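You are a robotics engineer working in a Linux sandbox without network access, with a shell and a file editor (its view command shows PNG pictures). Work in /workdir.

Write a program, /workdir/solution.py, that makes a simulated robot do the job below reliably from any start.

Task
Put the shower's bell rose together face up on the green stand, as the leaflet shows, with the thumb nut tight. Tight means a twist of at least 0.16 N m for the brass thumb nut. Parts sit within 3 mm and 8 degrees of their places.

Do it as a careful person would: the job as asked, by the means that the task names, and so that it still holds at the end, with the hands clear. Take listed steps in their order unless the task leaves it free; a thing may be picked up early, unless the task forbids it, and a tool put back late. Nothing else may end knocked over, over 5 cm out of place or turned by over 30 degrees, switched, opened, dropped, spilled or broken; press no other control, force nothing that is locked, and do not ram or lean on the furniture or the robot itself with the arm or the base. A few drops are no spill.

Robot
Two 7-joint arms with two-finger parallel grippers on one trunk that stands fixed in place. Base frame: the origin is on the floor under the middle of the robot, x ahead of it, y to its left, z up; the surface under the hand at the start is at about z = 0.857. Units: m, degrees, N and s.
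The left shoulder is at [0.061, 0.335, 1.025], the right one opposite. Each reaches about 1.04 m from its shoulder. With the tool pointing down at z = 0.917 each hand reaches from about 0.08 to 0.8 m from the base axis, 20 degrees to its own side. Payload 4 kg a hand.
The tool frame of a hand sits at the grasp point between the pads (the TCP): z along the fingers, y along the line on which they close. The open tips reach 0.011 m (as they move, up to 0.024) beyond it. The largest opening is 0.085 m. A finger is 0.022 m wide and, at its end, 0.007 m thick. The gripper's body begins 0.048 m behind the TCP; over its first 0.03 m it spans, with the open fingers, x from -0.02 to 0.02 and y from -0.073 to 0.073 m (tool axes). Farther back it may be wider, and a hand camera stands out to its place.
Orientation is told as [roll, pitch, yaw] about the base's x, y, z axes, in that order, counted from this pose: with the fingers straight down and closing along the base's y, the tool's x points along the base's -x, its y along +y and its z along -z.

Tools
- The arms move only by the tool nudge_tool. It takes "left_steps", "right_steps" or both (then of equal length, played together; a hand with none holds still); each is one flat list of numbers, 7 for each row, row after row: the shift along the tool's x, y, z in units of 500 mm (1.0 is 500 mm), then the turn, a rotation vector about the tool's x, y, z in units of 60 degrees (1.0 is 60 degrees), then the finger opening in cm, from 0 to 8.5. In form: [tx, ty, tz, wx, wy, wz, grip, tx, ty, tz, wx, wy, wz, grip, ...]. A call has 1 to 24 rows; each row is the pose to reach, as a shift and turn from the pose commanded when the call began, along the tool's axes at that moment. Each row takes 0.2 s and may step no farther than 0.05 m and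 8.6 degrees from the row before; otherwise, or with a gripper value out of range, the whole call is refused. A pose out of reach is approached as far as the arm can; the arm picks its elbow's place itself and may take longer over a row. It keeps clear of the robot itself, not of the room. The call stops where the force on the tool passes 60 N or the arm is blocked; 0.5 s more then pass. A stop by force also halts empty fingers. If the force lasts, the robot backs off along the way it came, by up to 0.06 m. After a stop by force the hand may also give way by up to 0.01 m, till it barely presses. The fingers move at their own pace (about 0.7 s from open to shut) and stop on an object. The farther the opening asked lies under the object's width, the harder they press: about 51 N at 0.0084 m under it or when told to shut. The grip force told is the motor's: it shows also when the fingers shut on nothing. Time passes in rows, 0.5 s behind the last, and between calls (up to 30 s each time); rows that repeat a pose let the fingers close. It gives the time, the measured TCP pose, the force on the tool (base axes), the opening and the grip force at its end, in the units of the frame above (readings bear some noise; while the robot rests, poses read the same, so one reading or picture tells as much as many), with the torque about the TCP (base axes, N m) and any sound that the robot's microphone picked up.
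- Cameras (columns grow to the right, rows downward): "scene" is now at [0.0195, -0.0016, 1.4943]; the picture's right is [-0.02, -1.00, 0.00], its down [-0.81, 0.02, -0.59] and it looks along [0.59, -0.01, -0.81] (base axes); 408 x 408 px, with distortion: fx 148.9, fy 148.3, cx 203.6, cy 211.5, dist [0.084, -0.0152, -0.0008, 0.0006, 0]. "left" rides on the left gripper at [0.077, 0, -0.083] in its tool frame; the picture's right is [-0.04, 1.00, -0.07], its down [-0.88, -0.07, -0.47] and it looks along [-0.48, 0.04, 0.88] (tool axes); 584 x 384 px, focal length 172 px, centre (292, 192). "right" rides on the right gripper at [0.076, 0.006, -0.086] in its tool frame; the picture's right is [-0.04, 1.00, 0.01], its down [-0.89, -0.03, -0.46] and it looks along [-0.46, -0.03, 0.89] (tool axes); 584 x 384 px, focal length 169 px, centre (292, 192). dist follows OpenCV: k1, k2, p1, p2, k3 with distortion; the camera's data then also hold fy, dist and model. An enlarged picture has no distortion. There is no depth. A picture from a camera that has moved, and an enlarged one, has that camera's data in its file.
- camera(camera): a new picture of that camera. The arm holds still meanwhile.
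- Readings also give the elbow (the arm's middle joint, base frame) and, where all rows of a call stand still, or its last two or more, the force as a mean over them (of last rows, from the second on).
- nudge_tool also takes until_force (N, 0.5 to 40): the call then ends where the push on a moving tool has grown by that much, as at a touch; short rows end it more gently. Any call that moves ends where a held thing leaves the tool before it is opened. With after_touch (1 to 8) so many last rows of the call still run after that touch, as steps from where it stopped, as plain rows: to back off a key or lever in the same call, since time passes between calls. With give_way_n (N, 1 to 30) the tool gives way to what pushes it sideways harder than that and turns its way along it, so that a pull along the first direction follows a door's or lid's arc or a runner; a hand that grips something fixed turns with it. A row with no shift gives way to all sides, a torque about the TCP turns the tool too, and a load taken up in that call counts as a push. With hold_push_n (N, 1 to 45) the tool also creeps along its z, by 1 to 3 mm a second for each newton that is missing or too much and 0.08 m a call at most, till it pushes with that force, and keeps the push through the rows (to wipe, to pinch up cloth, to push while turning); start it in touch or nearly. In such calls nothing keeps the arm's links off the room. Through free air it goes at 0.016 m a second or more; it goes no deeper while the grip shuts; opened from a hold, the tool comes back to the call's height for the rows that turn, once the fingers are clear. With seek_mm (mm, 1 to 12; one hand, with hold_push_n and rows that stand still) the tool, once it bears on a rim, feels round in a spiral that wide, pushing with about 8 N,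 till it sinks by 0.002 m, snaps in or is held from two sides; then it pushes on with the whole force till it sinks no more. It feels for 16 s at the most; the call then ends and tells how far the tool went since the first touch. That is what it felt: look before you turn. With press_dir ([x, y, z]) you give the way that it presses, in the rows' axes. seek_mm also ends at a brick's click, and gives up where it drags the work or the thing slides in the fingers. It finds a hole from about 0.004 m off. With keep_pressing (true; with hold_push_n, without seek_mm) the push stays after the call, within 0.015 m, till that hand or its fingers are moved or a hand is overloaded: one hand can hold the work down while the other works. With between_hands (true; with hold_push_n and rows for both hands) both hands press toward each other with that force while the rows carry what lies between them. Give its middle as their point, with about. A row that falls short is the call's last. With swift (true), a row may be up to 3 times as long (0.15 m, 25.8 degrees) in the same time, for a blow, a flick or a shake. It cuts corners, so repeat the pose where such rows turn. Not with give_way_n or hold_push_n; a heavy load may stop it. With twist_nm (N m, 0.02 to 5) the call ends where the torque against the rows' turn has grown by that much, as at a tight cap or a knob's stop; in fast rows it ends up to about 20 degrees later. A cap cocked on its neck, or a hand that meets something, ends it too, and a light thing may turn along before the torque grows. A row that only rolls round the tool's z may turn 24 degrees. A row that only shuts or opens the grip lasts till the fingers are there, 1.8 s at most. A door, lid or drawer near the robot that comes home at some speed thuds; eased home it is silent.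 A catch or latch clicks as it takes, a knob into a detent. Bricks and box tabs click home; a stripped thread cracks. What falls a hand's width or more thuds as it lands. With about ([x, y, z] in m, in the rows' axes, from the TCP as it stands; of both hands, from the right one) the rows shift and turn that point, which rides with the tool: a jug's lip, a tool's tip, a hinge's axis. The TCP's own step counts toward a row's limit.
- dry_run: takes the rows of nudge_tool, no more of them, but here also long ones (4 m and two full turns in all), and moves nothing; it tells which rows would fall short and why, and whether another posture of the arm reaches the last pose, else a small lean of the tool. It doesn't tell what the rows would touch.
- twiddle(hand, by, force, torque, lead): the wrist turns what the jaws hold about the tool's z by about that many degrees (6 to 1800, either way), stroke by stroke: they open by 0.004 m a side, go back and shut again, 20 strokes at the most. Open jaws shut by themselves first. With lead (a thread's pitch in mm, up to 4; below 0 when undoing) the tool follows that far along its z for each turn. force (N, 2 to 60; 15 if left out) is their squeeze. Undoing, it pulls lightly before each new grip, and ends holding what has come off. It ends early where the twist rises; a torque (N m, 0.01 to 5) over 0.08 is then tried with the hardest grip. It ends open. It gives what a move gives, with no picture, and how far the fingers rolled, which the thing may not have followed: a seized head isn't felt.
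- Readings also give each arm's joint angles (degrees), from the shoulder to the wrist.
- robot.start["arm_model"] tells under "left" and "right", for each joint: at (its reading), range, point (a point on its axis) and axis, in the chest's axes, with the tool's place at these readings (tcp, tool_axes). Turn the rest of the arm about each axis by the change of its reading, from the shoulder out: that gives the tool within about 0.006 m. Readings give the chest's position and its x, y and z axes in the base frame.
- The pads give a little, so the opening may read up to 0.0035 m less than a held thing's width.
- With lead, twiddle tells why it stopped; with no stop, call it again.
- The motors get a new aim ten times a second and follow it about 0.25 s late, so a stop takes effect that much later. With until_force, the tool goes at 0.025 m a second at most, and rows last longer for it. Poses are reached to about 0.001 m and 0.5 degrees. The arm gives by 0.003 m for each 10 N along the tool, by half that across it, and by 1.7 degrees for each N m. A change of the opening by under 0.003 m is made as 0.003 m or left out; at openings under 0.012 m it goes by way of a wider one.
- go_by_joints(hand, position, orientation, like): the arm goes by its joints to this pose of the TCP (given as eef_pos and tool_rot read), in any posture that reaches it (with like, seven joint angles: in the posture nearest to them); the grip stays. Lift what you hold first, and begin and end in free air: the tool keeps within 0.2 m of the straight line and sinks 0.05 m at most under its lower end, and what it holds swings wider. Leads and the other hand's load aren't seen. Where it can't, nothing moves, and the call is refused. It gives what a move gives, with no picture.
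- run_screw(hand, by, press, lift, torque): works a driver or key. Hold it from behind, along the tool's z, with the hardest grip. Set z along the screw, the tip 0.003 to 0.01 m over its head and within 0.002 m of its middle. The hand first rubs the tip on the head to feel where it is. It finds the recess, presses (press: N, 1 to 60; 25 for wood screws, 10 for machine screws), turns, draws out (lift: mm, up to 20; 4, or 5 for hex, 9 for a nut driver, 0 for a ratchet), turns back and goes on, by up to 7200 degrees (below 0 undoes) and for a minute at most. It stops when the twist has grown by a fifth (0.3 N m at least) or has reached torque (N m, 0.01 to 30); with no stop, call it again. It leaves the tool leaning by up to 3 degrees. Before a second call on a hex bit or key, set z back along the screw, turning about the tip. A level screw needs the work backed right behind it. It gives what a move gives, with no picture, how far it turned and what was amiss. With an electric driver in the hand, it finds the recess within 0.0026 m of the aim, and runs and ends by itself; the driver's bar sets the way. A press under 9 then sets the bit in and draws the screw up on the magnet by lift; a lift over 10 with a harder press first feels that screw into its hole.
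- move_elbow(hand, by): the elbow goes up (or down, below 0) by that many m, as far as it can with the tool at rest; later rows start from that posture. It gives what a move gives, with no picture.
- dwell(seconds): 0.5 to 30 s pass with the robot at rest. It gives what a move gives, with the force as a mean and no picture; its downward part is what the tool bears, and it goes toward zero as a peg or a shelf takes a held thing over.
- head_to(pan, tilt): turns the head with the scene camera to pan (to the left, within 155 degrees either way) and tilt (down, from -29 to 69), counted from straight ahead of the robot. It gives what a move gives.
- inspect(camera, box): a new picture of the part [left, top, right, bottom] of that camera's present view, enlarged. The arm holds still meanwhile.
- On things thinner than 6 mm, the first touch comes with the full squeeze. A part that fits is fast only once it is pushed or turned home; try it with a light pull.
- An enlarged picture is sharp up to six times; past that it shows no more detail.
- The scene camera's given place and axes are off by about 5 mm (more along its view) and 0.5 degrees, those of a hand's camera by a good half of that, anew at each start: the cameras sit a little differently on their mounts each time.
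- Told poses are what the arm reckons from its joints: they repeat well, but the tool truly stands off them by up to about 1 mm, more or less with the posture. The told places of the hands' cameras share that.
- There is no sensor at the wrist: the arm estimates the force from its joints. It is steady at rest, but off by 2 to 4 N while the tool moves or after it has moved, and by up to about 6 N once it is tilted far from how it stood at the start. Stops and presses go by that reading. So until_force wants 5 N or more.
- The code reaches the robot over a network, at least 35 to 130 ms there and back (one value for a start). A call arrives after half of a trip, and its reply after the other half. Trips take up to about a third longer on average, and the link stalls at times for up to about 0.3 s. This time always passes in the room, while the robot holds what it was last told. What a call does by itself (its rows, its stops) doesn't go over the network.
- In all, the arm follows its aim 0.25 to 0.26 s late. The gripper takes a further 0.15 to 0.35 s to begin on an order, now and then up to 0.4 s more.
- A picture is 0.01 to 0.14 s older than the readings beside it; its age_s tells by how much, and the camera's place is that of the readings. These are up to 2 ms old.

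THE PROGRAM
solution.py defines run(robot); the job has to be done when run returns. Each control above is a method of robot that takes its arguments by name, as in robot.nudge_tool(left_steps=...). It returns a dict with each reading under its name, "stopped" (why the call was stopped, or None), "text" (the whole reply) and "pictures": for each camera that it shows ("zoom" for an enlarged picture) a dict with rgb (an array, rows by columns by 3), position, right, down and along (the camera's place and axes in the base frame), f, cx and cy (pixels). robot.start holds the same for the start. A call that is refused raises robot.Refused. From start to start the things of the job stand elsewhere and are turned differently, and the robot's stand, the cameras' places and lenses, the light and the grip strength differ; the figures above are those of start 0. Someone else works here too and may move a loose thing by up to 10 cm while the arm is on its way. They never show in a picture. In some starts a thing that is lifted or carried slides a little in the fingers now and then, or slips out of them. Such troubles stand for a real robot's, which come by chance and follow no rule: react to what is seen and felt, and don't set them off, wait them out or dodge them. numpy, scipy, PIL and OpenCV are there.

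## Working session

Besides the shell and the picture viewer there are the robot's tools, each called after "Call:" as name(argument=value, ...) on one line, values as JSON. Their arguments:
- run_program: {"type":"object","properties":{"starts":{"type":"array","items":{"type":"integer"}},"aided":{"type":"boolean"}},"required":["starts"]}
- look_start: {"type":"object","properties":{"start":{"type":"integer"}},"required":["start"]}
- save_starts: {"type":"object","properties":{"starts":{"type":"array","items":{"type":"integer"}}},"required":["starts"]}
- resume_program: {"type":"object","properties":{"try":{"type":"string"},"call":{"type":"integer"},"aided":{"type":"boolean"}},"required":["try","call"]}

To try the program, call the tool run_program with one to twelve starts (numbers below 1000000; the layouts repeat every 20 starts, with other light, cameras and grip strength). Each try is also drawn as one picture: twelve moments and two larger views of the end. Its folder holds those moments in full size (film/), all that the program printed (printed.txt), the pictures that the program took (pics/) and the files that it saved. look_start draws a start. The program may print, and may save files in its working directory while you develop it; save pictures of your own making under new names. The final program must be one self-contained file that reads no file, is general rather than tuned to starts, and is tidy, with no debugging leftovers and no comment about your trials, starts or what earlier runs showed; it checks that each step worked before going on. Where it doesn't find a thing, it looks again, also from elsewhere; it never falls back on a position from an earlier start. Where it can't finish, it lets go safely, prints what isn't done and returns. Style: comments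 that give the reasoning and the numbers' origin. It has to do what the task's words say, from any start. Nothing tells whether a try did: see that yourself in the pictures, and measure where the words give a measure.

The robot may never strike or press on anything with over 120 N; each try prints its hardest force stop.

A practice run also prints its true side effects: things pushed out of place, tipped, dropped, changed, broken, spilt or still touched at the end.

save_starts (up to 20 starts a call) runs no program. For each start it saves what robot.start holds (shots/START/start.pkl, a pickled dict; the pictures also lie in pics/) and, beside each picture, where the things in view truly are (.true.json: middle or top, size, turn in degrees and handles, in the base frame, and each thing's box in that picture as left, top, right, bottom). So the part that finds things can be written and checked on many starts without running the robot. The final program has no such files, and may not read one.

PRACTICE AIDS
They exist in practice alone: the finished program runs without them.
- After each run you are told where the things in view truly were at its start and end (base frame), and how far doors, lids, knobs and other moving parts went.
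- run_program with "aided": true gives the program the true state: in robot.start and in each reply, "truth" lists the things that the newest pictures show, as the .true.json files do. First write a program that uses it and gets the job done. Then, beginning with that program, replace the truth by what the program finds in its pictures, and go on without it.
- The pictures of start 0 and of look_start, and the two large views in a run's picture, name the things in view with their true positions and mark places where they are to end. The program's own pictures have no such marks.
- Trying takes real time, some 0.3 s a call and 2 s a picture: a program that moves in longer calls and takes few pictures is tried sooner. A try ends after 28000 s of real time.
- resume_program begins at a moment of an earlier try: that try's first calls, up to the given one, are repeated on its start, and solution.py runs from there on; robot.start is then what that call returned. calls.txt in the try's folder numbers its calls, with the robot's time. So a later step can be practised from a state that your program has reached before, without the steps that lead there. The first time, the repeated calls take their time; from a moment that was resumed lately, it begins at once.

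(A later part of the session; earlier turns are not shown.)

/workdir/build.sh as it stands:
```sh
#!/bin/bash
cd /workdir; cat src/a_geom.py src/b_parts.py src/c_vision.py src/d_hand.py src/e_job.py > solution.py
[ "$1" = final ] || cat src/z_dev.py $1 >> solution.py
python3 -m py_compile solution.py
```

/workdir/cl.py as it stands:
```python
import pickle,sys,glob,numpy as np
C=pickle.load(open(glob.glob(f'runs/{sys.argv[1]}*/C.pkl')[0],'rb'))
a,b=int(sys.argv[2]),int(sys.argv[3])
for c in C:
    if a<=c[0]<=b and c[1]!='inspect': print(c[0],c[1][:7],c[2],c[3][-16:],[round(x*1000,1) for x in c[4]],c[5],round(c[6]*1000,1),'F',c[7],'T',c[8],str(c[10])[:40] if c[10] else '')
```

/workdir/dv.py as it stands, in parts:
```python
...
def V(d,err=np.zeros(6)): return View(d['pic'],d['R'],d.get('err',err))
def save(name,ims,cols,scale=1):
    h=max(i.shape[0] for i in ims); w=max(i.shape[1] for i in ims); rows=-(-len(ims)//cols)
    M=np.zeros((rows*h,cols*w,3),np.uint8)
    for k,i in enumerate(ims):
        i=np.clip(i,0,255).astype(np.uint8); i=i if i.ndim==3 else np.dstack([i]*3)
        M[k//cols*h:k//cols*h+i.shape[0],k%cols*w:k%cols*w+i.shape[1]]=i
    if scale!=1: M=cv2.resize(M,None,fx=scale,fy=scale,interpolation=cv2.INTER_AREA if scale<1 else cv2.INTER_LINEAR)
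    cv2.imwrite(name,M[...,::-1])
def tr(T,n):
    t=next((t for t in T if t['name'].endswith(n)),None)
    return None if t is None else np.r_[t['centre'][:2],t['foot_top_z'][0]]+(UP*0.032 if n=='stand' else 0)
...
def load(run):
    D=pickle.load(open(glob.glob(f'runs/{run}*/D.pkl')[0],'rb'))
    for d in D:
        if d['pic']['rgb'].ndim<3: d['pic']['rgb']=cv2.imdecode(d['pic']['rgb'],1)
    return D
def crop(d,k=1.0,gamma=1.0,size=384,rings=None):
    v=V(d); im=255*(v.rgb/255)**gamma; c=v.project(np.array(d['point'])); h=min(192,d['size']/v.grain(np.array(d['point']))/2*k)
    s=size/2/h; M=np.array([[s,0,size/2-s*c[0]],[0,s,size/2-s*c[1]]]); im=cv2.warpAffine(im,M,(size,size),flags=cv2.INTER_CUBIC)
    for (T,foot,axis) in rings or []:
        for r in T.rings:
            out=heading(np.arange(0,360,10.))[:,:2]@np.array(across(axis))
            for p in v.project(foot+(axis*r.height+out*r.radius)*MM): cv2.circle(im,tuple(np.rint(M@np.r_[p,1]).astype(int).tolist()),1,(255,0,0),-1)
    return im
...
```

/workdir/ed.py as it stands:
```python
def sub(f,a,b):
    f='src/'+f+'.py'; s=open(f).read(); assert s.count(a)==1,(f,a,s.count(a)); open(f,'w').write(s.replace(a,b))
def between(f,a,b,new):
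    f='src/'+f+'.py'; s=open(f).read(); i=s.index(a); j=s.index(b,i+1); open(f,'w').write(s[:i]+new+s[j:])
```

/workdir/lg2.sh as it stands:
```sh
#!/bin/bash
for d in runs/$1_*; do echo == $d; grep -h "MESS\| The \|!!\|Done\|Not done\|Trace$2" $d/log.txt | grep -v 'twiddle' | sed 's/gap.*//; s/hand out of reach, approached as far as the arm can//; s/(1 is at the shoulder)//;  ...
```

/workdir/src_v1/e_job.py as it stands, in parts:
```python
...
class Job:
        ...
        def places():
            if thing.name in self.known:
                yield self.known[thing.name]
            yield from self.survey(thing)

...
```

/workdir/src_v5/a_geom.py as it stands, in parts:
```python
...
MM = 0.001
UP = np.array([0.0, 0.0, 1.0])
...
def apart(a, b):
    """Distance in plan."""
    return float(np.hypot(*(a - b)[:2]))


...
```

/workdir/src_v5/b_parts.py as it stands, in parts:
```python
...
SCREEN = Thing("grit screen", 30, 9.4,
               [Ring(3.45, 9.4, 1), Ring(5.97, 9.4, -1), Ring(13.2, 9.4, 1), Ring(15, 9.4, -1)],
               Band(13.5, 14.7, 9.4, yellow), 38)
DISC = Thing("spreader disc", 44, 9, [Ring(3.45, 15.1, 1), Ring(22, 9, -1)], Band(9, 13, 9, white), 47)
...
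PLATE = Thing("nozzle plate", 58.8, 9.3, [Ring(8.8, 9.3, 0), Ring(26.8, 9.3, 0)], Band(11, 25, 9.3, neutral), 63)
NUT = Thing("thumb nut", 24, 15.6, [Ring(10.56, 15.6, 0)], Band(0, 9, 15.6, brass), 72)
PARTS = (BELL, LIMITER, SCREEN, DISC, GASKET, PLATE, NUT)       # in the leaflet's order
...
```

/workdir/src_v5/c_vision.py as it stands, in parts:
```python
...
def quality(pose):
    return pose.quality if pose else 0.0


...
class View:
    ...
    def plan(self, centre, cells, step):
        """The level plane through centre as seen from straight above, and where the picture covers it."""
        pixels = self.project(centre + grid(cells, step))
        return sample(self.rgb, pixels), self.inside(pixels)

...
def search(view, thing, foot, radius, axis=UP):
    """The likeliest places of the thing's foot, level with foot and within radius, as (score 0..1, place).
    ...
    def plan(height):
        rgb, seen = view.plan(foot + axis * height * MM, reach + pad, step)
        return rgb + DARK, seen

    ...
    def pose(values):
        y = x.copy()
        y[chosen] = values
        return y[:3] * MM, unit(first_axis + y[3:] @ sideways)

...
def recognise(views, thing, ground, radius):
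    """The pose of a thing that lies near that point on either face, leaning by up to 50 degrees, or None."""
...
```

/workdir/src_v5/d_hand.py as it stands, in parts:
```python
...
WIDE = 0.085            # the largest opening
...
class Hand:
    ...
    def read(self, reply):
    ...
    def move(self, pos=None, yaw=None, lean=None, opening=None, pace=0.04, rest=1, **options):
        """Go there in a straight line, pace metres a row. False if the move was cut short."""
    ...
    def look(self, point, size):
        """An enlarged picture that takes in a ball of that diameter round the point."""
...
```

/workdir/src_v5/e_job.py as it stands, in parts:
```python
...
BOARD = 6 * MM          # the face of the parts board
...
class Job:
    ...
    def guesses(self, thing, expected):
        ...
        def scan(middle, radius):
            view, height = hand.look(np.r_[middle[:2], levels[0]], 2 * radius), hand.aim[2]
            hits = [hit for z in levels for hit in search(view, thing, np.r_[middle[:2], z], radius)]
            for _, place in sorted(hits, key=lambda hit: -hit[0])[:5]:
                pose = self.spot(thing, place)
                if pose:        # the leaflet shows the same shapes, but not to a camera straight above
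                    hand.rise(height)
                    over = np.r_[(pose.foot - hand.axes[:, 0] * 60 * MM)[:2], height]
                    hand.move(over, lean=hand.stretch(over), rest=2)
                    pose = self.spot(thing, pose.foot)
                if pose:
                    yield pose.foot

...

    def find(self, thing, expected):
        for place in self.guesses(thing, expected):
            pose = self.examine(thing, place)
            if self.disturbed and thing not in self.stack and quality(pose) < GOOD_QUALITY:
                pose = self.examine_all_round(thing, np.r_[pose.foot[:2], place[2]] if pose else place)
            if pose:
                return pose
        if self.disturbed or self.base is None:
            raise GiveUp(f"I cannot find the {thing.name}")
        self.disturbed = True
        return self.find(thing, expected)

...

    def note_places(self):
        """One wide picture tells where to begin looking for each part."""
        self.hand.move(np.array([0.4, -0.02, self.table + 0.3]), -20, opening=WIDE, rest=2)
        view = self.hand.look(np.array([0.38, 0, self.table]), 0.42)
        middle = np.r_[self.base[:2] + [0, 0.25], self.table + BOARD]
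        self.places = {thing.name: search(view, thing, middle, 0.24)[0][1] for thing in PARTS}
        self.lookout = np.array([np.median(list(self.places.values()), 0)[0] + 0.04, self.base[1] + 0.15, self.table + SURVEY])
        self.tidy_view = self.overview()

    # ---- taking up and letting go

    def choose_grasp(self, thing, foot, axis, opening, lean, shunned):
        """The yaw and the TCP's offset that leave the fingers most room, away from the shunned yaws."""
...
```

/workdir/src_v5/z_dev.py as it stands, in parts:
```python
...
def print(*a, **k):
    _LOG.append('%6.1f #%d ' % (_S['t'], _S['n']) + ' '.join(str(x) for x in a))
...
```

Call:
run_program(starts=[41,48,54,56,59], aided=true)

```text
start 41: the program ran to its end; ended at 685 s after 355 calls; force stops 0; side effects: none; picture: runs/041_start41/film.png
truly, at the start (base frame, m): green holding stand middle [0.351, -0.135, 0.881], turned -10.0 degrees; chrome bell middle [0.369, 0.007, 0.911], turned -112.0 degrees; green flow limiter middle [0.291, 0.008, 0.876], turned -58.0 degrees; yellow grit screen middle [0.262, 0.118, 0.876], turned -128.0 degrees; white spreader disc middle [0.277, 0.171, 0.879], turned -169.0 degrees; black rubber gasket middle [0.344, 0.2, 0.875], turned -174.0 degrees; grey nozzle plate middle [0.338, 0.089, 0.876], turned 51.0 degrees; brass thumb nut middle [0.262, 0.074, 0.879], turned -16.0 degrees; mini shower gel bottle flip top middle [0.511, -0.161, 0.94], turned to -0.0 degrees (shut 0.0, open 150.0); mini shower gel bottle flip top middle [0.514, -0.21, 0.94], turned to -0.0 degrees (shut 0.0, open 150.0); mini shower gel bottle flip top middle [0.521, -0.259, 0.94], turned to -0.0 degrees (shut 0.0, open 150.0); mini shower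 gel bottle middle [0.512, -0.161, 0.9], turned -84.0 degrees; mini shower gel bottle middle [0.515, -0.21, 0.9], turned -84.0 degrees; mini shower gel bottle middle [0.522, -0.259, 0.9], turned -84.0 degrees; empty bulb box middle [0.554, 0.302, 0.943], turned -93.0 degrees; comb middle [0.488, 0.17, 0.868], turned 100.0 degrees
truly, at the end (base frame, m): green holding stand middle [0.35, -0.134, 0.881], turned -10.0 degrees; chrome bell middle [0.35, -0.134, 0.925], turned -132.0 degrees; green flow limiter middle [0.349, -0.134, 0.918], turned -56.0 degrees; yellow grit screen middle [0.35, -0.134, 0.928], turned -127.0 degrees; white spreader disc middle [0.349, -0.134, 0.94], turned -84.0 degrees; black rubber gasket middle [0.349, -0.134, 0.945], turned -178.0 degrees; grey nozzle plate middle [0.349, -0.134, 0.953], turned 50.0 degrees; brass thumb nut middle [0.35, -0.134, 0.965], turned -13.0 degrees; mini shower gel bottle flip top middle [0.511, -0.161, 0.94], turned to -0.0 degrees (shut 0.0, open 150.0); mini shower gel bottle flip top middle [0.514, -0.21, 0.94], turned to -0.0 degrees (shut 0.0, open 150.0); mini shower gel bottle middle [0.512, -0.161, 0.9], turned -84.0 degrees; mini shower gel bottle flip top middle [0.521, -0.259, 0.94], turned to -0.0 degrees (shut 0.0, open 150.0); mini shower gel bottle middle [0.515, -0.21, 0.9], turned -84.0 degrees; mini shower gel bottle middle [0.522, -0.259, 0.9], turned -84.0 degrees; empty soap pack middle [0.533, -0.084, 0.887], turned -64.0 degrees; nail brush middle [0.492, 0.01, 0.88], turned 91.0 degrees
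truly, parts that move: mini shower gel bottle flip top turns from 0 (shut) to 150 (open) degrees: -0 at the start, -0 to -0 on the way, -0 at the end; mini shower gel bottle flip top turns from 0 (shut) to 150 (open) degrees: -0 at the start, -0 to -0 on the way, -0 at the end; mini shower gel bottle flip top turns from 0 (shut) to 150 (open) degrees: -0 at the start, -0 to -0 on the way, -0 at the end; left top bench drawer slides from 0 (shut) to 400 (open) mm: 0 at the start, 0 to 0 on the way, 0 at the end; mini shower gel bottle flip top turns from 0 (shut) to 150 (open) degrees: -0 at the start, -0 to -0 on the way, -0 at the end
 218.8 #167 The spreader disc: TEST DROP k=0.30.
 682.7 #354 Done.

start 48: the program ran to its end; ended at 775 s after 469 calls; force stops 0; side effects: none; picture: runs/041_start48/film.png
truly, at the start (base frame, m): green holding stand middle [0.328, -0.305, 0.885], turned 4.0 degrees; chrome bell middle [0.354, -0.122, 0.915], turned -134.0 degrees; green flow limiter middle [0.263, -0.111, 0.88], turned -140.0 degrees; yellow grit screen middle [0.274, 0.01, 0.879], turned -19.0 degrees; white spreader disc middle [0.286, 0.058, 0.882], turned -86.0 degrees; black rubber gasket middle [0.338, -0.018, 0.878], turned 4.0 degrees; grey nozzle plate middle [0.374, 0.041, 0.879], turned 80.0 degrees; brass thumb nut middle [0.266, -0.031, 0.883], turned 143.0 degrees; mini shower gel bottle flip top middle [0.456, -0.357, 0.943], turned to -0.0 degrees (shut 0.0, open 150.0); mini shower gel bottle flip top middle [0.448, -0.406, 0.943], turned to -0.0 degrees (shut 0.0, open 150.0); mini shower gel bottle flip top middle [0.444, -0.456, 0.943], turned to -0.0 degrees (shut 0.0, open 150.0); mini shower gel bottle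 middle [0.456, -0.357, 0.903], turned -96.0 degrees; mini shower gel bottle middle [0.449, -0.406, 0.903], turned -96.0 degrees; empty bulb box middle [0.598, 0.085, 0.947], turned -105.0 degrees; comb middle [0.469, 0.02, 0.872], turned 86.0 degrees; mini shower gel bottle middle [0.445, -0.456, 0.903], turned -96.0 degrees
truly, at the end (base frame, m): green holding stand middle [0.328, -0.305, 0.885], turned 4.0 degrees; chrome bell middle [0.328, -0.305, 0.929], turned -119.0 degrees; green flow limiter middle [0.328, -0.305, 0.922], turned -101.0 degrees; yellow grit screen middle [0.329, -0.305, 0.931], turned -21.0 degrees; white spreader disc middle [0.329, -0.305, 0.943], turned -90.0 degrees; black rubber gasket middle [0.328, -0.305, 0.948], turned 24.0 degrees; grey nozzle plate middle [0.328, -0.305, 0.956], turned 116.0 degrees; brass thumb nut middle [0.328, -0.305, 0.968], turned 51.0 degrees; mini shower gel bottle flip top middle [0.456, -0.357, 0.943], turned to -0.0 degrees (shut 0.0, open 150.0); mini shower gel bottle flip top middle [0.448, -0.406, 0.943], turned to -0.0 degrees (shut 0.0, open 150.0); mini shower gel bottle middle [0.456, -0.357, 0.903], turned -96.0 degrees; mini shower gel bottle flip top middle [0.444, -0.456, 0.943], turned to -0.0 degrees (shut 0.0, open 150.0); mini shower gel bottle middle [0.449, -0.406, 0.903], turned -96.0 degrees; mini shower gel bottle middle [0.445, -0.456, 0.903], turned -96.0 degrees; empty soap pack middle [0.493, -0.288, 0.89], turned -76.0 degrees; nail brush middle [0.474, -0.187, 0.884], turned 79.0 degrees
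truly, parts that move: mini shower gel bottle flip top turns from 0 (shut) to 150 (open) degrees: -0 at the start, -0 to -0 on the way, -0 at the end; mini shower gel bottle flip top turns from 0 (shut) to 150 (open) degrees: -0 at the start, -0 to -0 on the way, -0 at the end; mini shower gel bottle flip top turns from 0 (shut) to 150 (open) degrees: -0 at the start, -0 to -0 on the way, -0 at the end; mini shower gel bottle flip top turns from 0 (shut) to 150 (open) degrees: -0 at the start, -0 to -0 on the way, -0 at the end; left top bench drawer slides from 0 (shut) to 400 (open) mm: 0 at the start, 0 to 0 on the way, 0 at the end
 194.8 #158 The flow limiter: TEST DROP k=0.69.
 323.8 #264 The gasket: TEST DROP k=0.17.
 386.2 #318 The nozzle plate: TEST DROP k=0.22.
 409.1 #334 The nozzle plate: it slipped out of the fingers.
 770.3 #468 Done.

start 54: the program ran to its end; ended at 1247 s after 650 calls; force stops 0; side effects: none; picture: runs/041_start54/film.png
truly, at the start (base frame, m): green holding stand middle [0.398, -0.261, 0.879], turned -167.0 degrees; chrome bell middle [0.447, -0.044, 0.909], turned -17.0 degrees; green flow limiter middle [0.338, -0.044, 0.874], turned -120.0 degrees; yellow grit screen middle [0.331, 0.073, 0.874], turned 90.0 degrees; white spreader disc middle [0.371, 0.166, 0.877], turned 98.0 degrees; black rubber gasket middle [0.422, 0.055, 0.873], turned -121.0 degrees; grey nozzle plate middle [0.451, 0.139, 0.874], turned 119.0 degrees; brass thumb nut middle [0.371, 0.016, 0.877], turned -54.0 degrees; blue parts board middle [0.405, 0.045, 0.869], turned -89.0 degrees; comb middle [0.565, 0.08, 0.866], turned 106.0 degrees; empty bulb box middle [0.666, 0.176, 0.941], turned -98.0 degrees; mini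 shower gel bottle flip top middle [0.577, -0.28, 0.938], turned to -0.0 degrees (shut 0.0, open 150.0); nail brush middle [0.575, -0.109, 0.878], turned 86.0 degrees; mini shower gel bottle flip top middle [0.576, -0.329, 0.938], turned to -0.0 degrees (shut 0.0, open 150.0); mini shower gel bottle middle [0.578, -0.28, 0.898], turned -89.0 degrees; mini shower gel bottle flip top middle [0.578, -0.379, 0.938], turned to -0.0 degrees (shut 0.0, open 150.0)
truly, at the end (base frame, m): green holding stand middle [0.398, -0.261, 0.879], turned -167.0 degrees; chrome bell middle [0.399, -0.261, 0.924], turned -49.0 degrees; green flow limiter middle [0.398, -0.261, 0.916], turned -141.0 degrees; yellow grit screen middle [0.399, -0.261, 0.926], turned 134.0 degrees; white spreader disc middle [0.399, -0.261, 0.938], turned 94.0 degrees; black rubber gasket middle [0.399, -0.261, 0.943], turned 78.0 degrees; grey nozzle plate middle [0.399, -0.261, 0.951], turned -152.0 degrees; brass thumb nut middle [0.399, -0.261, 0.963], turned -128.0 degrees; mini shower gel bottle flip top middle [0.577, -0.28, 0.938], turned to -0.0 degrees (shut 0.0, open 150.0); mini shower gel bottle flip top middle [0.576, -0.329, 0.938], turned to -0.0 degrees (shut 0.0, open 150.0); mini shower gel bottle middle [0.578, -0.28, 0.898], turned -89.0 degrees; mini shower gel bottle flip top middle [0.578, -0.379, 0.938], turned to -0.0 degrees (shut 0.0, open 150.0); mini shower gel bottle middle [0.577, -0.329, 0.898], turned -89.0 degrees; mini shower gel bottle middle [0.579, -0.379, 0.898], turned -89.0 degrees; empty soap pack middle [0.607, -0.206, 0.885], turned -69.0 degrees; nail brush middle [0.575, -0.109, 0.878], turned 86.0 degrees
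truly, parts that move: mini shower gel bottle flip top turns from 0 (shut) to 150 (open) degrees: -0 at the start, -0 to -0 on the way, -0 at the end; mini shower gel bottle flip top turns from 0 (shut) to 150 (open) degrees: -0 at the start, -0 to -0 on the way, -0 at the end; mini shower gel bottle flip top turns from 0 (shut) to 150 (open) degrees: -0 at the start, -0 to -0 on the way, -0 at the end; mini shower gel bottle flip top turns from 0 (shut) to 150 (open) degrees: -0 at the start, -0 to -0 on the way, -0 at the end; left top bench drawer slides from 0 (shut) to 400 (open) mm: 0 at the start, 0 to 0 on the way, 0 at the end; left second bench drawer slides from 0 (shut) to 400 (open) mm: 0 at the start, 0 to 0 on the way, 0 at the end
 132.8 #98 The flow limiter: TEST DROP k=0.82.
 196.6 #145 The grit screen: TEST DROP k=0.42.
 303.1 #225 The gasket: TEST DROP k=0.95.
 520.4 #331 The gasket: it lies badly in the fingers.
 651.6 #388 The gasket: it is no longer where it was.
 829.1 #487 The nozzle plate: TEST DROP k=0.53.
 895.0 #537 The thumb nut: TEST DROP k=0.96.
 911.4 #551 The thumb nut: something is in the fingers' way.
1245.0 #649 Done.

start 56: the program ran to its end; ended at 709 s after 384 calls; force stops 0; side effects: none; picture: runs/041_start56/film.png
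truly, at the start (base frame, m): green holding stand middle [0.369, -0.239, 0.871], turned 171.0 degrees; chrome bell middle [0.449, -0.096, 0.901], turned 21.0 degrees; green flow limiter middle [0.37, -0.09, 0.866], turned 1.0 degrees; yellow grit screen middle [0.382, 0.05, 0.865], turned 36.0 degrees; white spreader disc middle [0.378, 0.114, 0.868], turned -95.0 degrees; black rubber gasket middle [0.478, 0.093, 0.864], turned -26.0 degrees; grey nozzle plate middle [0.476, 0.0, 0.865], turned 100.0 degrees; brass thumb nut middle [0.349, -0.014, 0.869], turned 147.0 degrees; blue parts board middle [0.423, -0.001, 0.861], turned -99.0 degrees; mini shower gel bottle flip top middle [0.544, -0.31, 0.929], turned to -0.0 degrees (shut 0.0, open 150.0); mini shower gel bottle flip top middle [0.537, -0.359, 0.929], turned to -0.0 degrees (shut 0.0, open 150.0); comb middle [0.589, 0.018, 0.858], turned 89.0 degrees; mini shower gel bottle flip top middle [0.534, -0.408, 0.929], turned to -0.0 degrees (shut 0.0, open 150.0); mini shower gel bottle middle [0.545, -0.31, 0.889], turned -95.0 degrees; empty bulb box middle [0.682, 0.134, 0.933], turned -104.0 degrees; mini shower gel bottle middle [0.538, -0.359, 0.889], turned -95.0 degrees
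truly, at the end (base frame, m): green holding stand middle [0.369, -0.239, 0.871], turned 170.0 degrees; chrome bell middle [0.369, -0.239, 0.915], turned -12.0 degrees; green flow limiter middle [0.369, -0.239, 0.908], turned 0.0 degrees; yellow grit screen middle [0.369, -0.239, 0.917], turned 63.0 degrees; white spreader disc middle [0.369, -0.239, 0.929], turned -80.0 degrees; black rubber gasket middle [0.369, -0.238, 0.934], turned -28.0 degrees; grey nozzle plate middle [0.369, -0.239, 0.942], turned 43.0 degrees; brass thumb nut middle [0.369, -0.239, 0.954], turned 24.0 degrees; mini shower gel bottle flip top middle [0.544, -0.31, 0.929], turned to -0.0 degrees (shut 0.0, open 150.0); mini shower gel bottle flip top middle [0.537, -0.359, 0.929], turned to -0.0 degrees (shut 0.0, open 150.0); mini shower gel bottle middle [0.545, -0.31, 0.889], turned -95.0 degrees; mini shower gel bottle flip top middle [0.534, -0.408, 0.929], turned to -0.0 degrees (shut 0.0, open 150.0); mini shower gel bottle middle [0.538, -0.359, 0.889], turned -95.0 degrees; nail brush middle [0.56, -0.139, 0.87], turned 80.0 degrees; empty soap pack middle [0.581, -0.24, 0.876], turned -75.0 degrees; mini shower gel bottle middle [0.535, -0.409, 0.889], turned -95.0 degrees
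truly, parts that move: mini shower gel bottle flip top turns from 0 (shut) to 150 (open) degrees: -0 at the start, -0 to -0 on the way, -0 at the end; mini shower gel bottle flip top turns from 0 (shut) to 150 (open) degrees: -0 at the start, -0 to -0 on the way, -0 at the end; mini shower gel bottle flip top turns from 0 (shut) to 150 (open) degrees: -0 at the start, -0 to -0 on the way, -0 at the end; mini shower gel bottle flip top turns from 0 (shut) to 150 (open) degrees: -0 at the start, -0 to -0 on the way, -0 at the end; left top bench drawer slides from 0 (shut) to 400 (open) mm: 0 at the start, 0 to 0 on the way, 0 at the end
 163.1 #123 The grit screen: TEST DROP k=0.49.
 210.5 #160 The spreader disc: it is no longer where it was.
 282.1 #198 The spreader disc: TEST DROP k=0.88.
 704.7 #383 Done.

start 59: the program ran to its end; ended at 819 s after 434 calls; force stops 0; side effects: none; picture: runs/041_start59/film.png
truly, at the start (base frame, m): green holding stand middle [0.333, -0.138, 0.873], turned -2.0 degrees; chrome bell middle [0.367, 0.02, 0.903], turned -1.0 degrees; green flow limiter middle [0.293, -0.009, 0.868], turned -93.0 degrees; yellow grit screen middle [0.278, 0.13, 0.867], turned 31.0 degrees; white spreader disc middle [0.282, 0.183, 0.87], turned -149.0 degrees; black rubber gasket middle [0.375, 0.099, 0.866], turned -87.0 degrees; grey nozzle plate middle [0.365, 0.186, 0.867], turned 50.0 degrees; brass thumb nut middle [0.279, 0.085, 0.87], turned -149.0 degrees; mini shower gel bottle flip top middle [0.472, -0.214, 0.931], turned to -0.0 degrees (shut 0.0, open 150.0); mini shower gel bottle flip top middle [0.468, -0.263, 0.931], turned to -0.0 degrees (shut 0.0, open 150.0); mini shower gel bottle flip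 top middle [0.468, -0.313, 0.931], turned to -0.0 degrees (shut 0.0, open 150.0); mini shower gel bottle middle [0.472, -0.214, 0.891], turned -92.0 degrees; mini shower gel bottle middle [0.469, -0.263, 0.891], turned -92.0 degrees; empty soap pack middle [0.504, -0.142, 0.878], turned -72.0 degrees; mini shower gel bottle middle [0.469, -0.313, 0.891], turned -92.0 degrees; nail brush middle [0.476, -0.043, 0.872], turned 83.0 degrees
truly, at the end (base frame, m): green holding stand middle [0.333, -0.138, 0.873], turned -2.0 degrees; chrome bell middle [0.333, -0.138, 0.917], turned -3.0 degrees; green flow limiter middle [0.333, -0.138, 0.91], turned -76.0 degrees; yellow grit screen middle [0.333, -0.139, 0.919], turned 56.0 degrees; white spreader disc middle [0.283, 0.183, 0.87], turned -150.0 degrees; black rubber gasket middle [0.376, 0.098, 0.866], turned -88.0 degrees; grey nozzle plate middle [0.387, 0.177, 0.867], turned 55.0 degrees; brass thumb nut middle [0.299, -0.006, 0.87], turned -147.0 degrees; blue parts board middle [0.327, 0.108, 0.863], turned -89.0 degrees; empty bulb box middle [0.578, 0.238, 0.935], turned -101.0 degrees; comb middle [0.544, 0.108, 0.86], turned -94.0 degrees; nail brush middle [0.476, -0.043, 0.872], turned 83.0 degrees; teal guest towel middle [0.52, 0.685, 1.289], its own corners [[0.544, 0.544, 1.169], [0.539, 0.8, 1.177], [0.513, 0.818, 1.17], [0.498, 0.562, 1.179]], 14% lying open; empty soap pack middle [0.504, -0.142, 0.878], turned -72.0 degrees; mini shower gel bottle flip top middle [0.472, -0.214, 0.931], turned to -0.0 degrees (shut 0.0, open 150.0); left top bench drawer middle [0.407, -0.011, 0.684], slid to 0.0 (shut 0.0, open 0.4)
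truly, parts that move: mini shower gel bottle flip top turns from 0 (shut) to 150 (open) degrees: -0 at the start, -0 to -0 on the way, -0 at the end; mini shower gel bottle flip top turns from 0 (shut) to 150 (open) degrees: -0 at the start, -0 to -0 on the way, -0 at the end; mini shower gel bottle flip top turns from 0 (shut) to 150 (open) degrees: -0 at the start, -0 to -0 on the way, -0 at the end; left top bench drawer slides from 0 (shut) to 400 (open) mm: 0 at the start, 0 to 0 on the way, 0 at the end; mini shower gel bottle flip top turns from 0 (shut) to 150 (open) degrees: -0 at the start, -0 to -0 on the way, -0 at the end
 fingers' way.
 527.1 #307 The spreader disc: something is in the fingers' way.
 588.6 #335 The spreader disc: something is in the fingers' way.
 646.6 #360 The spreader disc: something is in the fingers' way.
 703.5 #386 The spreader disc: something is in the fingers' way.
 815.4 #432 The spreader disc: something is in the fingers' way.
 817.2 #433 Stopped: the spreader disc is not in its place after eight tries. Not done: mounting the spreader disc, mounting the gasket, mounting the nozzle pla
```

```bash
cd /workdir; ./lg2.sh 041 '\|<< find spreader' 14 | sed -n '/start59/,$p'; grep 'disc' runs/041_start59/log.txt | grep 'rec \|side ' | head -8 | cut -c1-170; python3 cl.py 041_start41 300 355 | grep 'run_down\|tighten' | cut -c1-110 | sed -n '1,6p;24,60p'
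```

```text
== runs/041_start59
 204.2 #158 The grit screen: TEST DROP k=0.79.
 267.7 #203 << find spreader disc Pose([364.4 185.6 855.6] ax[0.1 0. ] q0.47) 
 302.0 #211 The spreader disc: something is in the fingers' way.
 327.6 #228 << find spreader disc Pose([363.3 185.2 857.2] ax[1.3 1.8] q0.52) 
 357.0 #235 The spreader disc: something is in the fingers' way.
 438.0 #273 << find spreader disc Pose([385.5 174.2 855.9] ax[-0.5 -1.2] q0.50) 
 467.4 #281 The spreader disc: something is in the fingers' way.
 494.3 #298 << find spreader disc Pose([386.  174.2 855.7] ax[ 1.1 -0.7] q0.52) 
 527.1 #307 The spreader disc: something is in the fingers' way.
 553.6 #324 << find spreader disc Pose([386.1 174.6 856.5] ax[-0.2 -1.3] q0.50) 
 588.6 #335 The spreader disc: something is in the fingers' way.
 615.4 #352 << find spreader disc Pose([386.1 175.5 856.8] ax[ 0.6 -1.3] q0.51) 
 646.6 #360 The spreader disc: something is in the fingers' way.
 672.7 #377 << find spreader disc Pose([387.5 176.6 857.1] ax[ 0.7 -1.2] q0.52) 
 246.6 #191       rec v48 disc Pose([364.8 183.8 855.6] ax[-1.3  6.8] q0.57) TRUE [282, 183] z[863, 878] yaw-149 tilt0 
 267.7 #203       rec v54 disc Pose([364.4 185.6 855.6] ax[0.1 0. ] q0.47) TRUE [282, 183] z[863, 878] yaw-149 tilt0 
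 267.7 #203       side [49, 50, 51, 52, 53, 54] disc None TRUE [282, 183] z[863, 878] yaw-149 tilt0
 296.7 #208       rec v56 disc Pose([363.3 189.5 860. ] ax[ 3.1 -1.9] q0.59) TRUE [282, 183] z[863, 878] yaw-149 tilt0
 306.7 #216       rec v58 disc Pose([364.6 182.6 856.4] ax[-0.8 13.4] q0.60) TRUE [282, 183] z[863, 878] yaw-149 tilt0 
 327.6 #228       rec v64 disc Pose([363.3 185.2 857.2] ax[1.3 1.8] q0.52) TRUE [282, 183] z[863, 878] yaw-149 tilt0 
 327.6 #228       side [59, 60, 61, 62, 63, 64] disc None TRUE [282, 183] z[863, 878] yaw-149 tilt0
 352.3 #232       rec v66 disc Pose([362.9 182.7 854.3] ax[ 4.  10.3] q0.61) TRUE [282, 183] z[863, 878] yaw-149 tilt0
300 twiddle 483.7 put:nut/run_down [350.5, -135.7, 991.2] [0.0, 0.0, 145.3] 35.5 F [-0.8, 1.1, 2.0] T [-0.18, 
301 nudge_t 488.7 put:nut/run_down [350.7, -135.6, 989.6] [0.0, -0.2, -42.8] 35.5 F [0.0, 1.6, 1.5] T [-0.17, 
302 nudge_t 489.7 put:nut/run_down [350.6, -135.5, 989.8] [0.0, -0.2, -35.5] 35.5 F [-0.1, 1.9, 0.0] T [-0.45,
303 twiddle 501.6 put:nut/run_down [350.8, -135.6, 989.4] [0.0, 0.1, 145.0] 35.5 F [-0.4, 1.7, 0.0] T [-0.13, 
304 nudge_t 506.7 put:nut/run_down [350.6, -135.9, 990.9] [0.1, -0.3, -42.9] 35.5 F [0.3, 1.8, 1.1] T [-0.23, 
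305 nudge_t 507.7 put:nut/run_down [350.3, -136.2, 990.4] [0.0, -0.3, -35.2] 35.5 F [0.1, 2.4, 0.0] T [-0.45, 
331 nudge_t 611.5 /tighten [351.0, -136.1, 1003.9] [0.2, -0.1, -48.5] 50.0 F [-0.7, 2.4, 1.5] T [-0.45, -0.23,
332 nudge_t 613.9 /tighten [350.7, -136.1, 987.5] [0.2, -0.1, -48.5] 50.0 F [-0.2, 2.0, 1.8] T [-0.23, -0.03, 
339 twiddle 637.3 /tighten [351.2, -135.3, 988.6] [0.2, -0.1, -88.2] 35.5 F [-0.6, 2.0, 1.4] T [-0.4, -0.12, 0
340 nudge_t 639.3 /tighten [350.8, -136.1, 987.8] [-0.2, 0.5, -48.5] 35.5 F [-0.7, 2.2, 1.4] T [-0.3, -0.16, -
341 twiddle 652.4 /tighten [350.6, -136.1, 988.3] [0.0, 0.4, -74.8] 35.5 F [0.0, 3.4, 0.4] T [-0.47, -0.07, -0
342 nudge_t 654.0 /tighten [350.8, -136.3, 988.0] [0.2, 0.2, -48.4] 35.5 F [-0.5, 2.2, 0.7] T [-0.37, -0.11, 0
343 twiddle 666.3 /tighten [350.8, -136.2, 987.9] [0.5, -0.2, -61.8] 35.5 F [-0.4, 2.5, 1.2] T [-0.34, -0.18, 
344 nudge_t 667.5 /tighten [350.6, -136.3, 988.3] [0.0, 0.1, -48.3] 35.5 F [0.8, 1.5, -0.5] T [-0.29, 0.08, -0
```

```bash
cd /workdir; grep -A9 '>> /note_places j' runs/041_start59/log.txt | cut -c1-150 | tail -9; cat > t15.py <<'EOF'
from dv import *
D=load('041_start59'); i=next(i for i,d in enumerate(D) if d['tag']=='/note_places')
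rgb,_=V(D[i]).plan(np.array([0.33,0.08,0.872]),192,0.001)
save('pics/m.png',[V(D[i]).rgb,rgb,crop(D[48])],3)
EOF
python3 t15.py
```

```text
  63.2 #42       search v13 bell r 240 [(0.84, '[366.9  19.2 862.1]'), (0.26, '[ 333.  -125.6  862.1]')]
  63.2 #42       search v13 flow limiter r 240 [(0.58, '[294.   -9.6 862.1]'), (0.12, '[279.4 129.  862.1]')]
  63.2 #42       search v13 grit screen r 240 [(0.47, '[279.2 129.1 862.1]'), (0.26, '[370.2  21.5 862.1]')]
  63.2 #42       search v13 spreader disc r 240 [(0.43, '[365.4 182.  862.1]'), (0.35, '[374.2  95.8 862.1]')]
  63.2 #42       search v13 gasket r 240 [(0.57, '[375.4  99.6 862.1]'), (0.16, '[398.1  66.1 862.1]')]
  63.2 #42       search v13 nozzle plate r 240 [(0.93, '[365.3 184.9 862.1]'), (0.53, '[374.1  96.8 862.1]')]
  63.2 #42       search v13 thumb nut r 240 [(0.9, '[280.2  84.6 862.1]'), (0.49, '[284.  124.9 862.1]')]
  63.2 #42 >> /note_places/overview joints [ 44.  20.   3.  62.  -1.  98. 119.]
  67.0 #45 << overview  v14 gap 84.7  
```

View /workdir/pics/m.png

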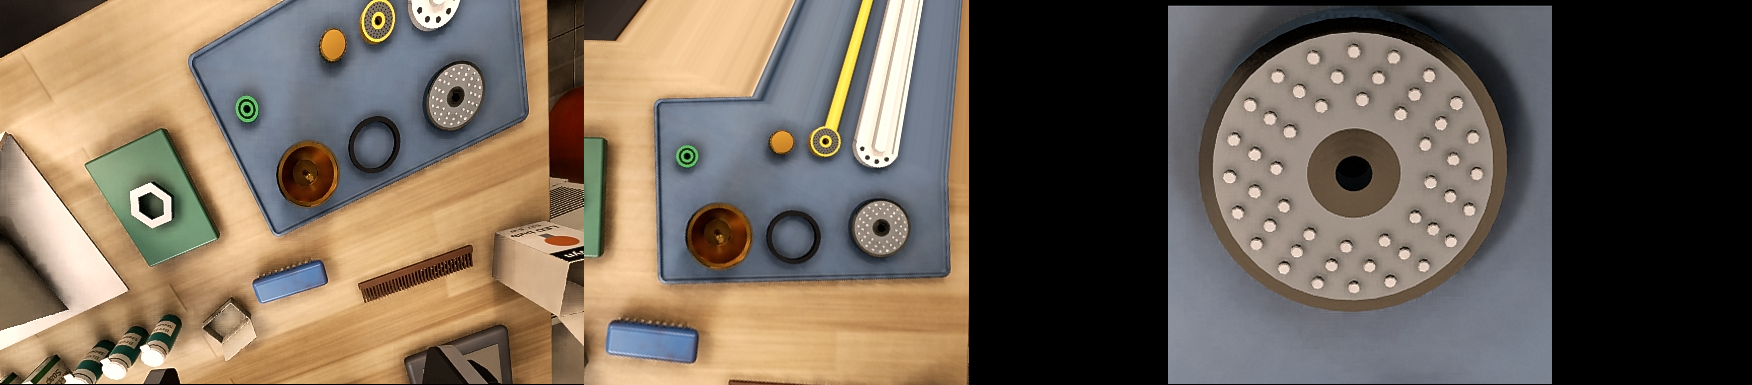

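```bash
cd /workdir; cat > t16.py <<'EOF'
from dv import *
import re,collections
from multiprocessing import Pool
def job(run):
    cv2.setNumThreads(1)
    D=load(run); out=[]; seen=set()
    for i,d in enumerate(D[:-1]):
        m=re.fullmatch(r'/(find|settle):(\w+)',d['tag'])
        if not m or d['tag'] in seen or D[i+1]['tag']!=d['tag']: continue
        seen.add(d['tag']); A=next(t for t in PARTS if t.name.endswith(m[2])); t=tr(d['truth'],A.name)
        g=np.array(d['point'])-UP*A.height*MM
        if t is None or apart(t,g)>0.01: continue
        vs=[V(d),V(D[i+1])]; k=PARTS.index(A)
        out.append((m[1],A.name,A.name,quality(recognise(vs,A,g,0.015))))
        for B in (PARTS[:k] if m[1]=='find' else PARTS[k+1:k+2]):
            gb=g if m[1]=='find' else g+UP*(B.seat-A.seat)*MM
            out.append((m[1],A.name,B.name,quality(recognise(vs,B,gb,0.015))))
    return out
R=collections.defaultdict(list)
for o in Pool(2).map(job,[p[5:] for p in sorted(glob.glob('runs/041*')+glob.glob('runs/034*'))],1):
    for a,b,c,q in o: R[a,b,c].append(round(float(q),2))
for k,v in sorted(R.items()):
    if max(v)>0: print(k,len(v),sorted(v)[:6] if k[1]==k[2] else sorted(v)[::-1][:6])
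EOF
time timeout 570 python3 t16.py
```

```text
real	9m30.015s
user	0m0.514s
sys	0m0.040s
```

```bash
cd /workdir; sed -i "s#glob.glob('runs/034\*')#glob.glob('runs/034*')[::3]#" t16.py; OMP_NUM_THREADS=1 OPENBLAS_NUM_THREADS=1 python3 t16.py > t16.out; cat t16.out
```

```text
('find', 'bell', 'bell') 9 [0.91, 0.92, 0.95, 0.96, 0.96, 0.97]
('find', 'flow limiter', 'flow limiter') 9 [1.0, 1.0, 1.0, 1.0, 1.0, 1.0]
('find', 'gasket', 'gasket') 8 [0.82, 0.88, 0.9, 0.92, 0.93, 0.93]
('find', 'grit screen', 'grit screen') 9 [0.98, 1.0, 1.0, 1.0, 1.0, 1.0]
('find', 'nozzle plate', 'nozzle plate') 8 [0.99, 0.99, 0.99, 0.99, 0.99, 1.0]
('find', 'nozzle plate', 'spreader disc') 8 [0.6, 0.6, 0.59, 0.57, 0.56, 0.56]
('find', 'spreader disc', 'spreader disc') 8 [0.95, 0.99, 0.99, 0.99, 0.99, 1.0]
('find', 'thumb nut', 'thumb nut') 8 [0.98, 0.99, 1.0, 1.0, 1.0, 1.0]
('settle', 'bell', 'bell') 9 [0.86, 0.9, 0.94, 0.95, 0.96, 0.96]
('settle', 'flow limiter', 'flow limiter') 9 [0.79, 0.8, 0.81, 0.82, 0.83, 0.84]
('settle', 'flow limiter', 'grit screen') 9 [0.53, 0.52, 0.5, 0.49, 0.46, 0.0]
('settle', 'gasket', 'gasket') 8 [0.64, 0.84, 0.87, 0.87, 0.87, 0.88]
('settle', 'gasket', 'nozzle plate') 8 [0.57, 0.54, 0.54, 0.52, 0.48, 0.0]
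('settle', 'grit screen', 'grit screen') 9 [0.7, 0.78, 0.79, 0.83, 0.84, 0.85]
('settle', 'nozzle plate', 'nozzle plate') 8 [0.82, 0.88, 0.88, 0.91, 0.91, 0.96]
('settle', 'nozzle plate', 'thumb nut') 8 [0.65, 0.6, 0.52, 0.47, 0.47, 0.46]
('settle', 'spreader disc', 'spreader disc') 8 [0.78, 0.88, 0.89, 0.89, 0.89, 0.89]
('settle', 'thumb nut', 'thumb nut') 8 [0.84, 0.87, 0.87, 0.9, 0.92, 0.94]
```

```bash
cd /workdir; cat > e17.py <<'EOF'
from ed import *
sub('e_job','''            if pose:
                return pose
        if self.disturbed or''','''            if pose and not self.mistaken(thing, pose):
                return pose
        if self.disturbed or''')
sub('e_job','''    def find(self, thing, expected):''','''    def mistaken(self, thing, pose):
        """Four parts have up to two thirds of their edges in common with another one, so a poor fit
        does not count where another part lies."""
        return (thing in (SCREEN, DISC, PLATE, NUT) and pose.quality < 0.68
                and any(apart(pose.foot, place) < 15 * MM for name, place in self.places.items() if name != thing.name))

    def find(self, thing, expected):''')
between('e_job','    def note_places(','        self.lookout = np.array(','''    def note_places(self):
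        """Four pictures of the board, which lies left of the stand, tell where to begin looking for each part."""
        self.hand.move(np.array([0.39, self.base[1] + 0.22, self.table + 0.3]), -10, opening=WIDE, rest=2)
        hits = []
        for x, y in ((0.29, 0.19), (0.29, 0.35), (0.45, 0.19), (0.45, 0.35)):
            middle = np.array([x, self.base[1] + y, self.table + BOARD])
            view = self.hand.look(middle, 0.3)
            hits += [(*hit, thing.name) for thing in PARTS for hit in search(view, thing, middle, 0.125)]
        for _, place, name in sorted(hits, key=lambda hit: -hit[0]):        # a place goes to the part that fits it best
            if all(apart(place, other) > 18 * MM for other in self.places.values()):
                self.places.setdefault(name, place)
''')
s=open('src/a_geom.py').read()
doc='''"""Put the shower's bell rose together on the green stand and tighten its thumb nut.

The right hand does the work. Its camera finds every part by its circular edges, once a few views
of the stand's socket and a touch on it have shown how the camera really sits on the hand. The
parts go on in the leaflet's order. Each is measured before it is grasped, in the fingers, and
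again in its seat; one that has been moved or has slipped is looked for, turned face up if need
be, and taken again. Last, the left hand holds the stand down while the right one tightens the nut.

Lengths are in metres and angles in degrees unless a comment says otherwise.
"""
'''
open('src/a_geom.py','w').write(doc+s)
EOF
PYTHONPATH=. python3 e17.py; python3 - <<'EOF'
import json,glob,numpy as np
w=[]
for s in range(20):
    T={}
    for f in glob.glob(f'/workdir/shots/{s}/pics/*.true.json'):
        d=json.load(open(f))
        for t in (d if isinstance(d,list) else d.get('things',d)): T[t['name']]=t
    st=np.array(T['green holding stand']['centre'])
    for n,t in T.items():
        if n.split()[-1] in ('bell','limiter','screen','disc','gasket','plate','nut'):
            c=np.array(t['centre'][:2])-[0,st[1]]
            w.append((round(min(np.hypot(*(c-m)) for m in ((0.29, 0.19), (0.29, 0.35), (0.45, 0.19), (0.45, 0.35))),3),*c.round(3)))
w=np.array(w); print(w.min(0),w.max(0))
EOF
./build.sh; grep -n "self.places\[" src/e_job.py | wc -l
```

```text
[0.004 0.245 0.129] [0.111 0.499 0.426]
9
```

```bash
cd /workdir; cat > e18.py <<'EOF'
from ed import *
sub('e_job','''                self.places.setdefault(name, place)
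''','''                self.places.setdefault(name, place)
        self.places = {thing.name: self.places.get(thing.name, middle) for thing in PARTS}
''')
EOF
PYTHONPATH=. python3 e18.py; rm -rf src_v5; cp -r src src_v5; ./build.sh
```

```text
(no output)
```

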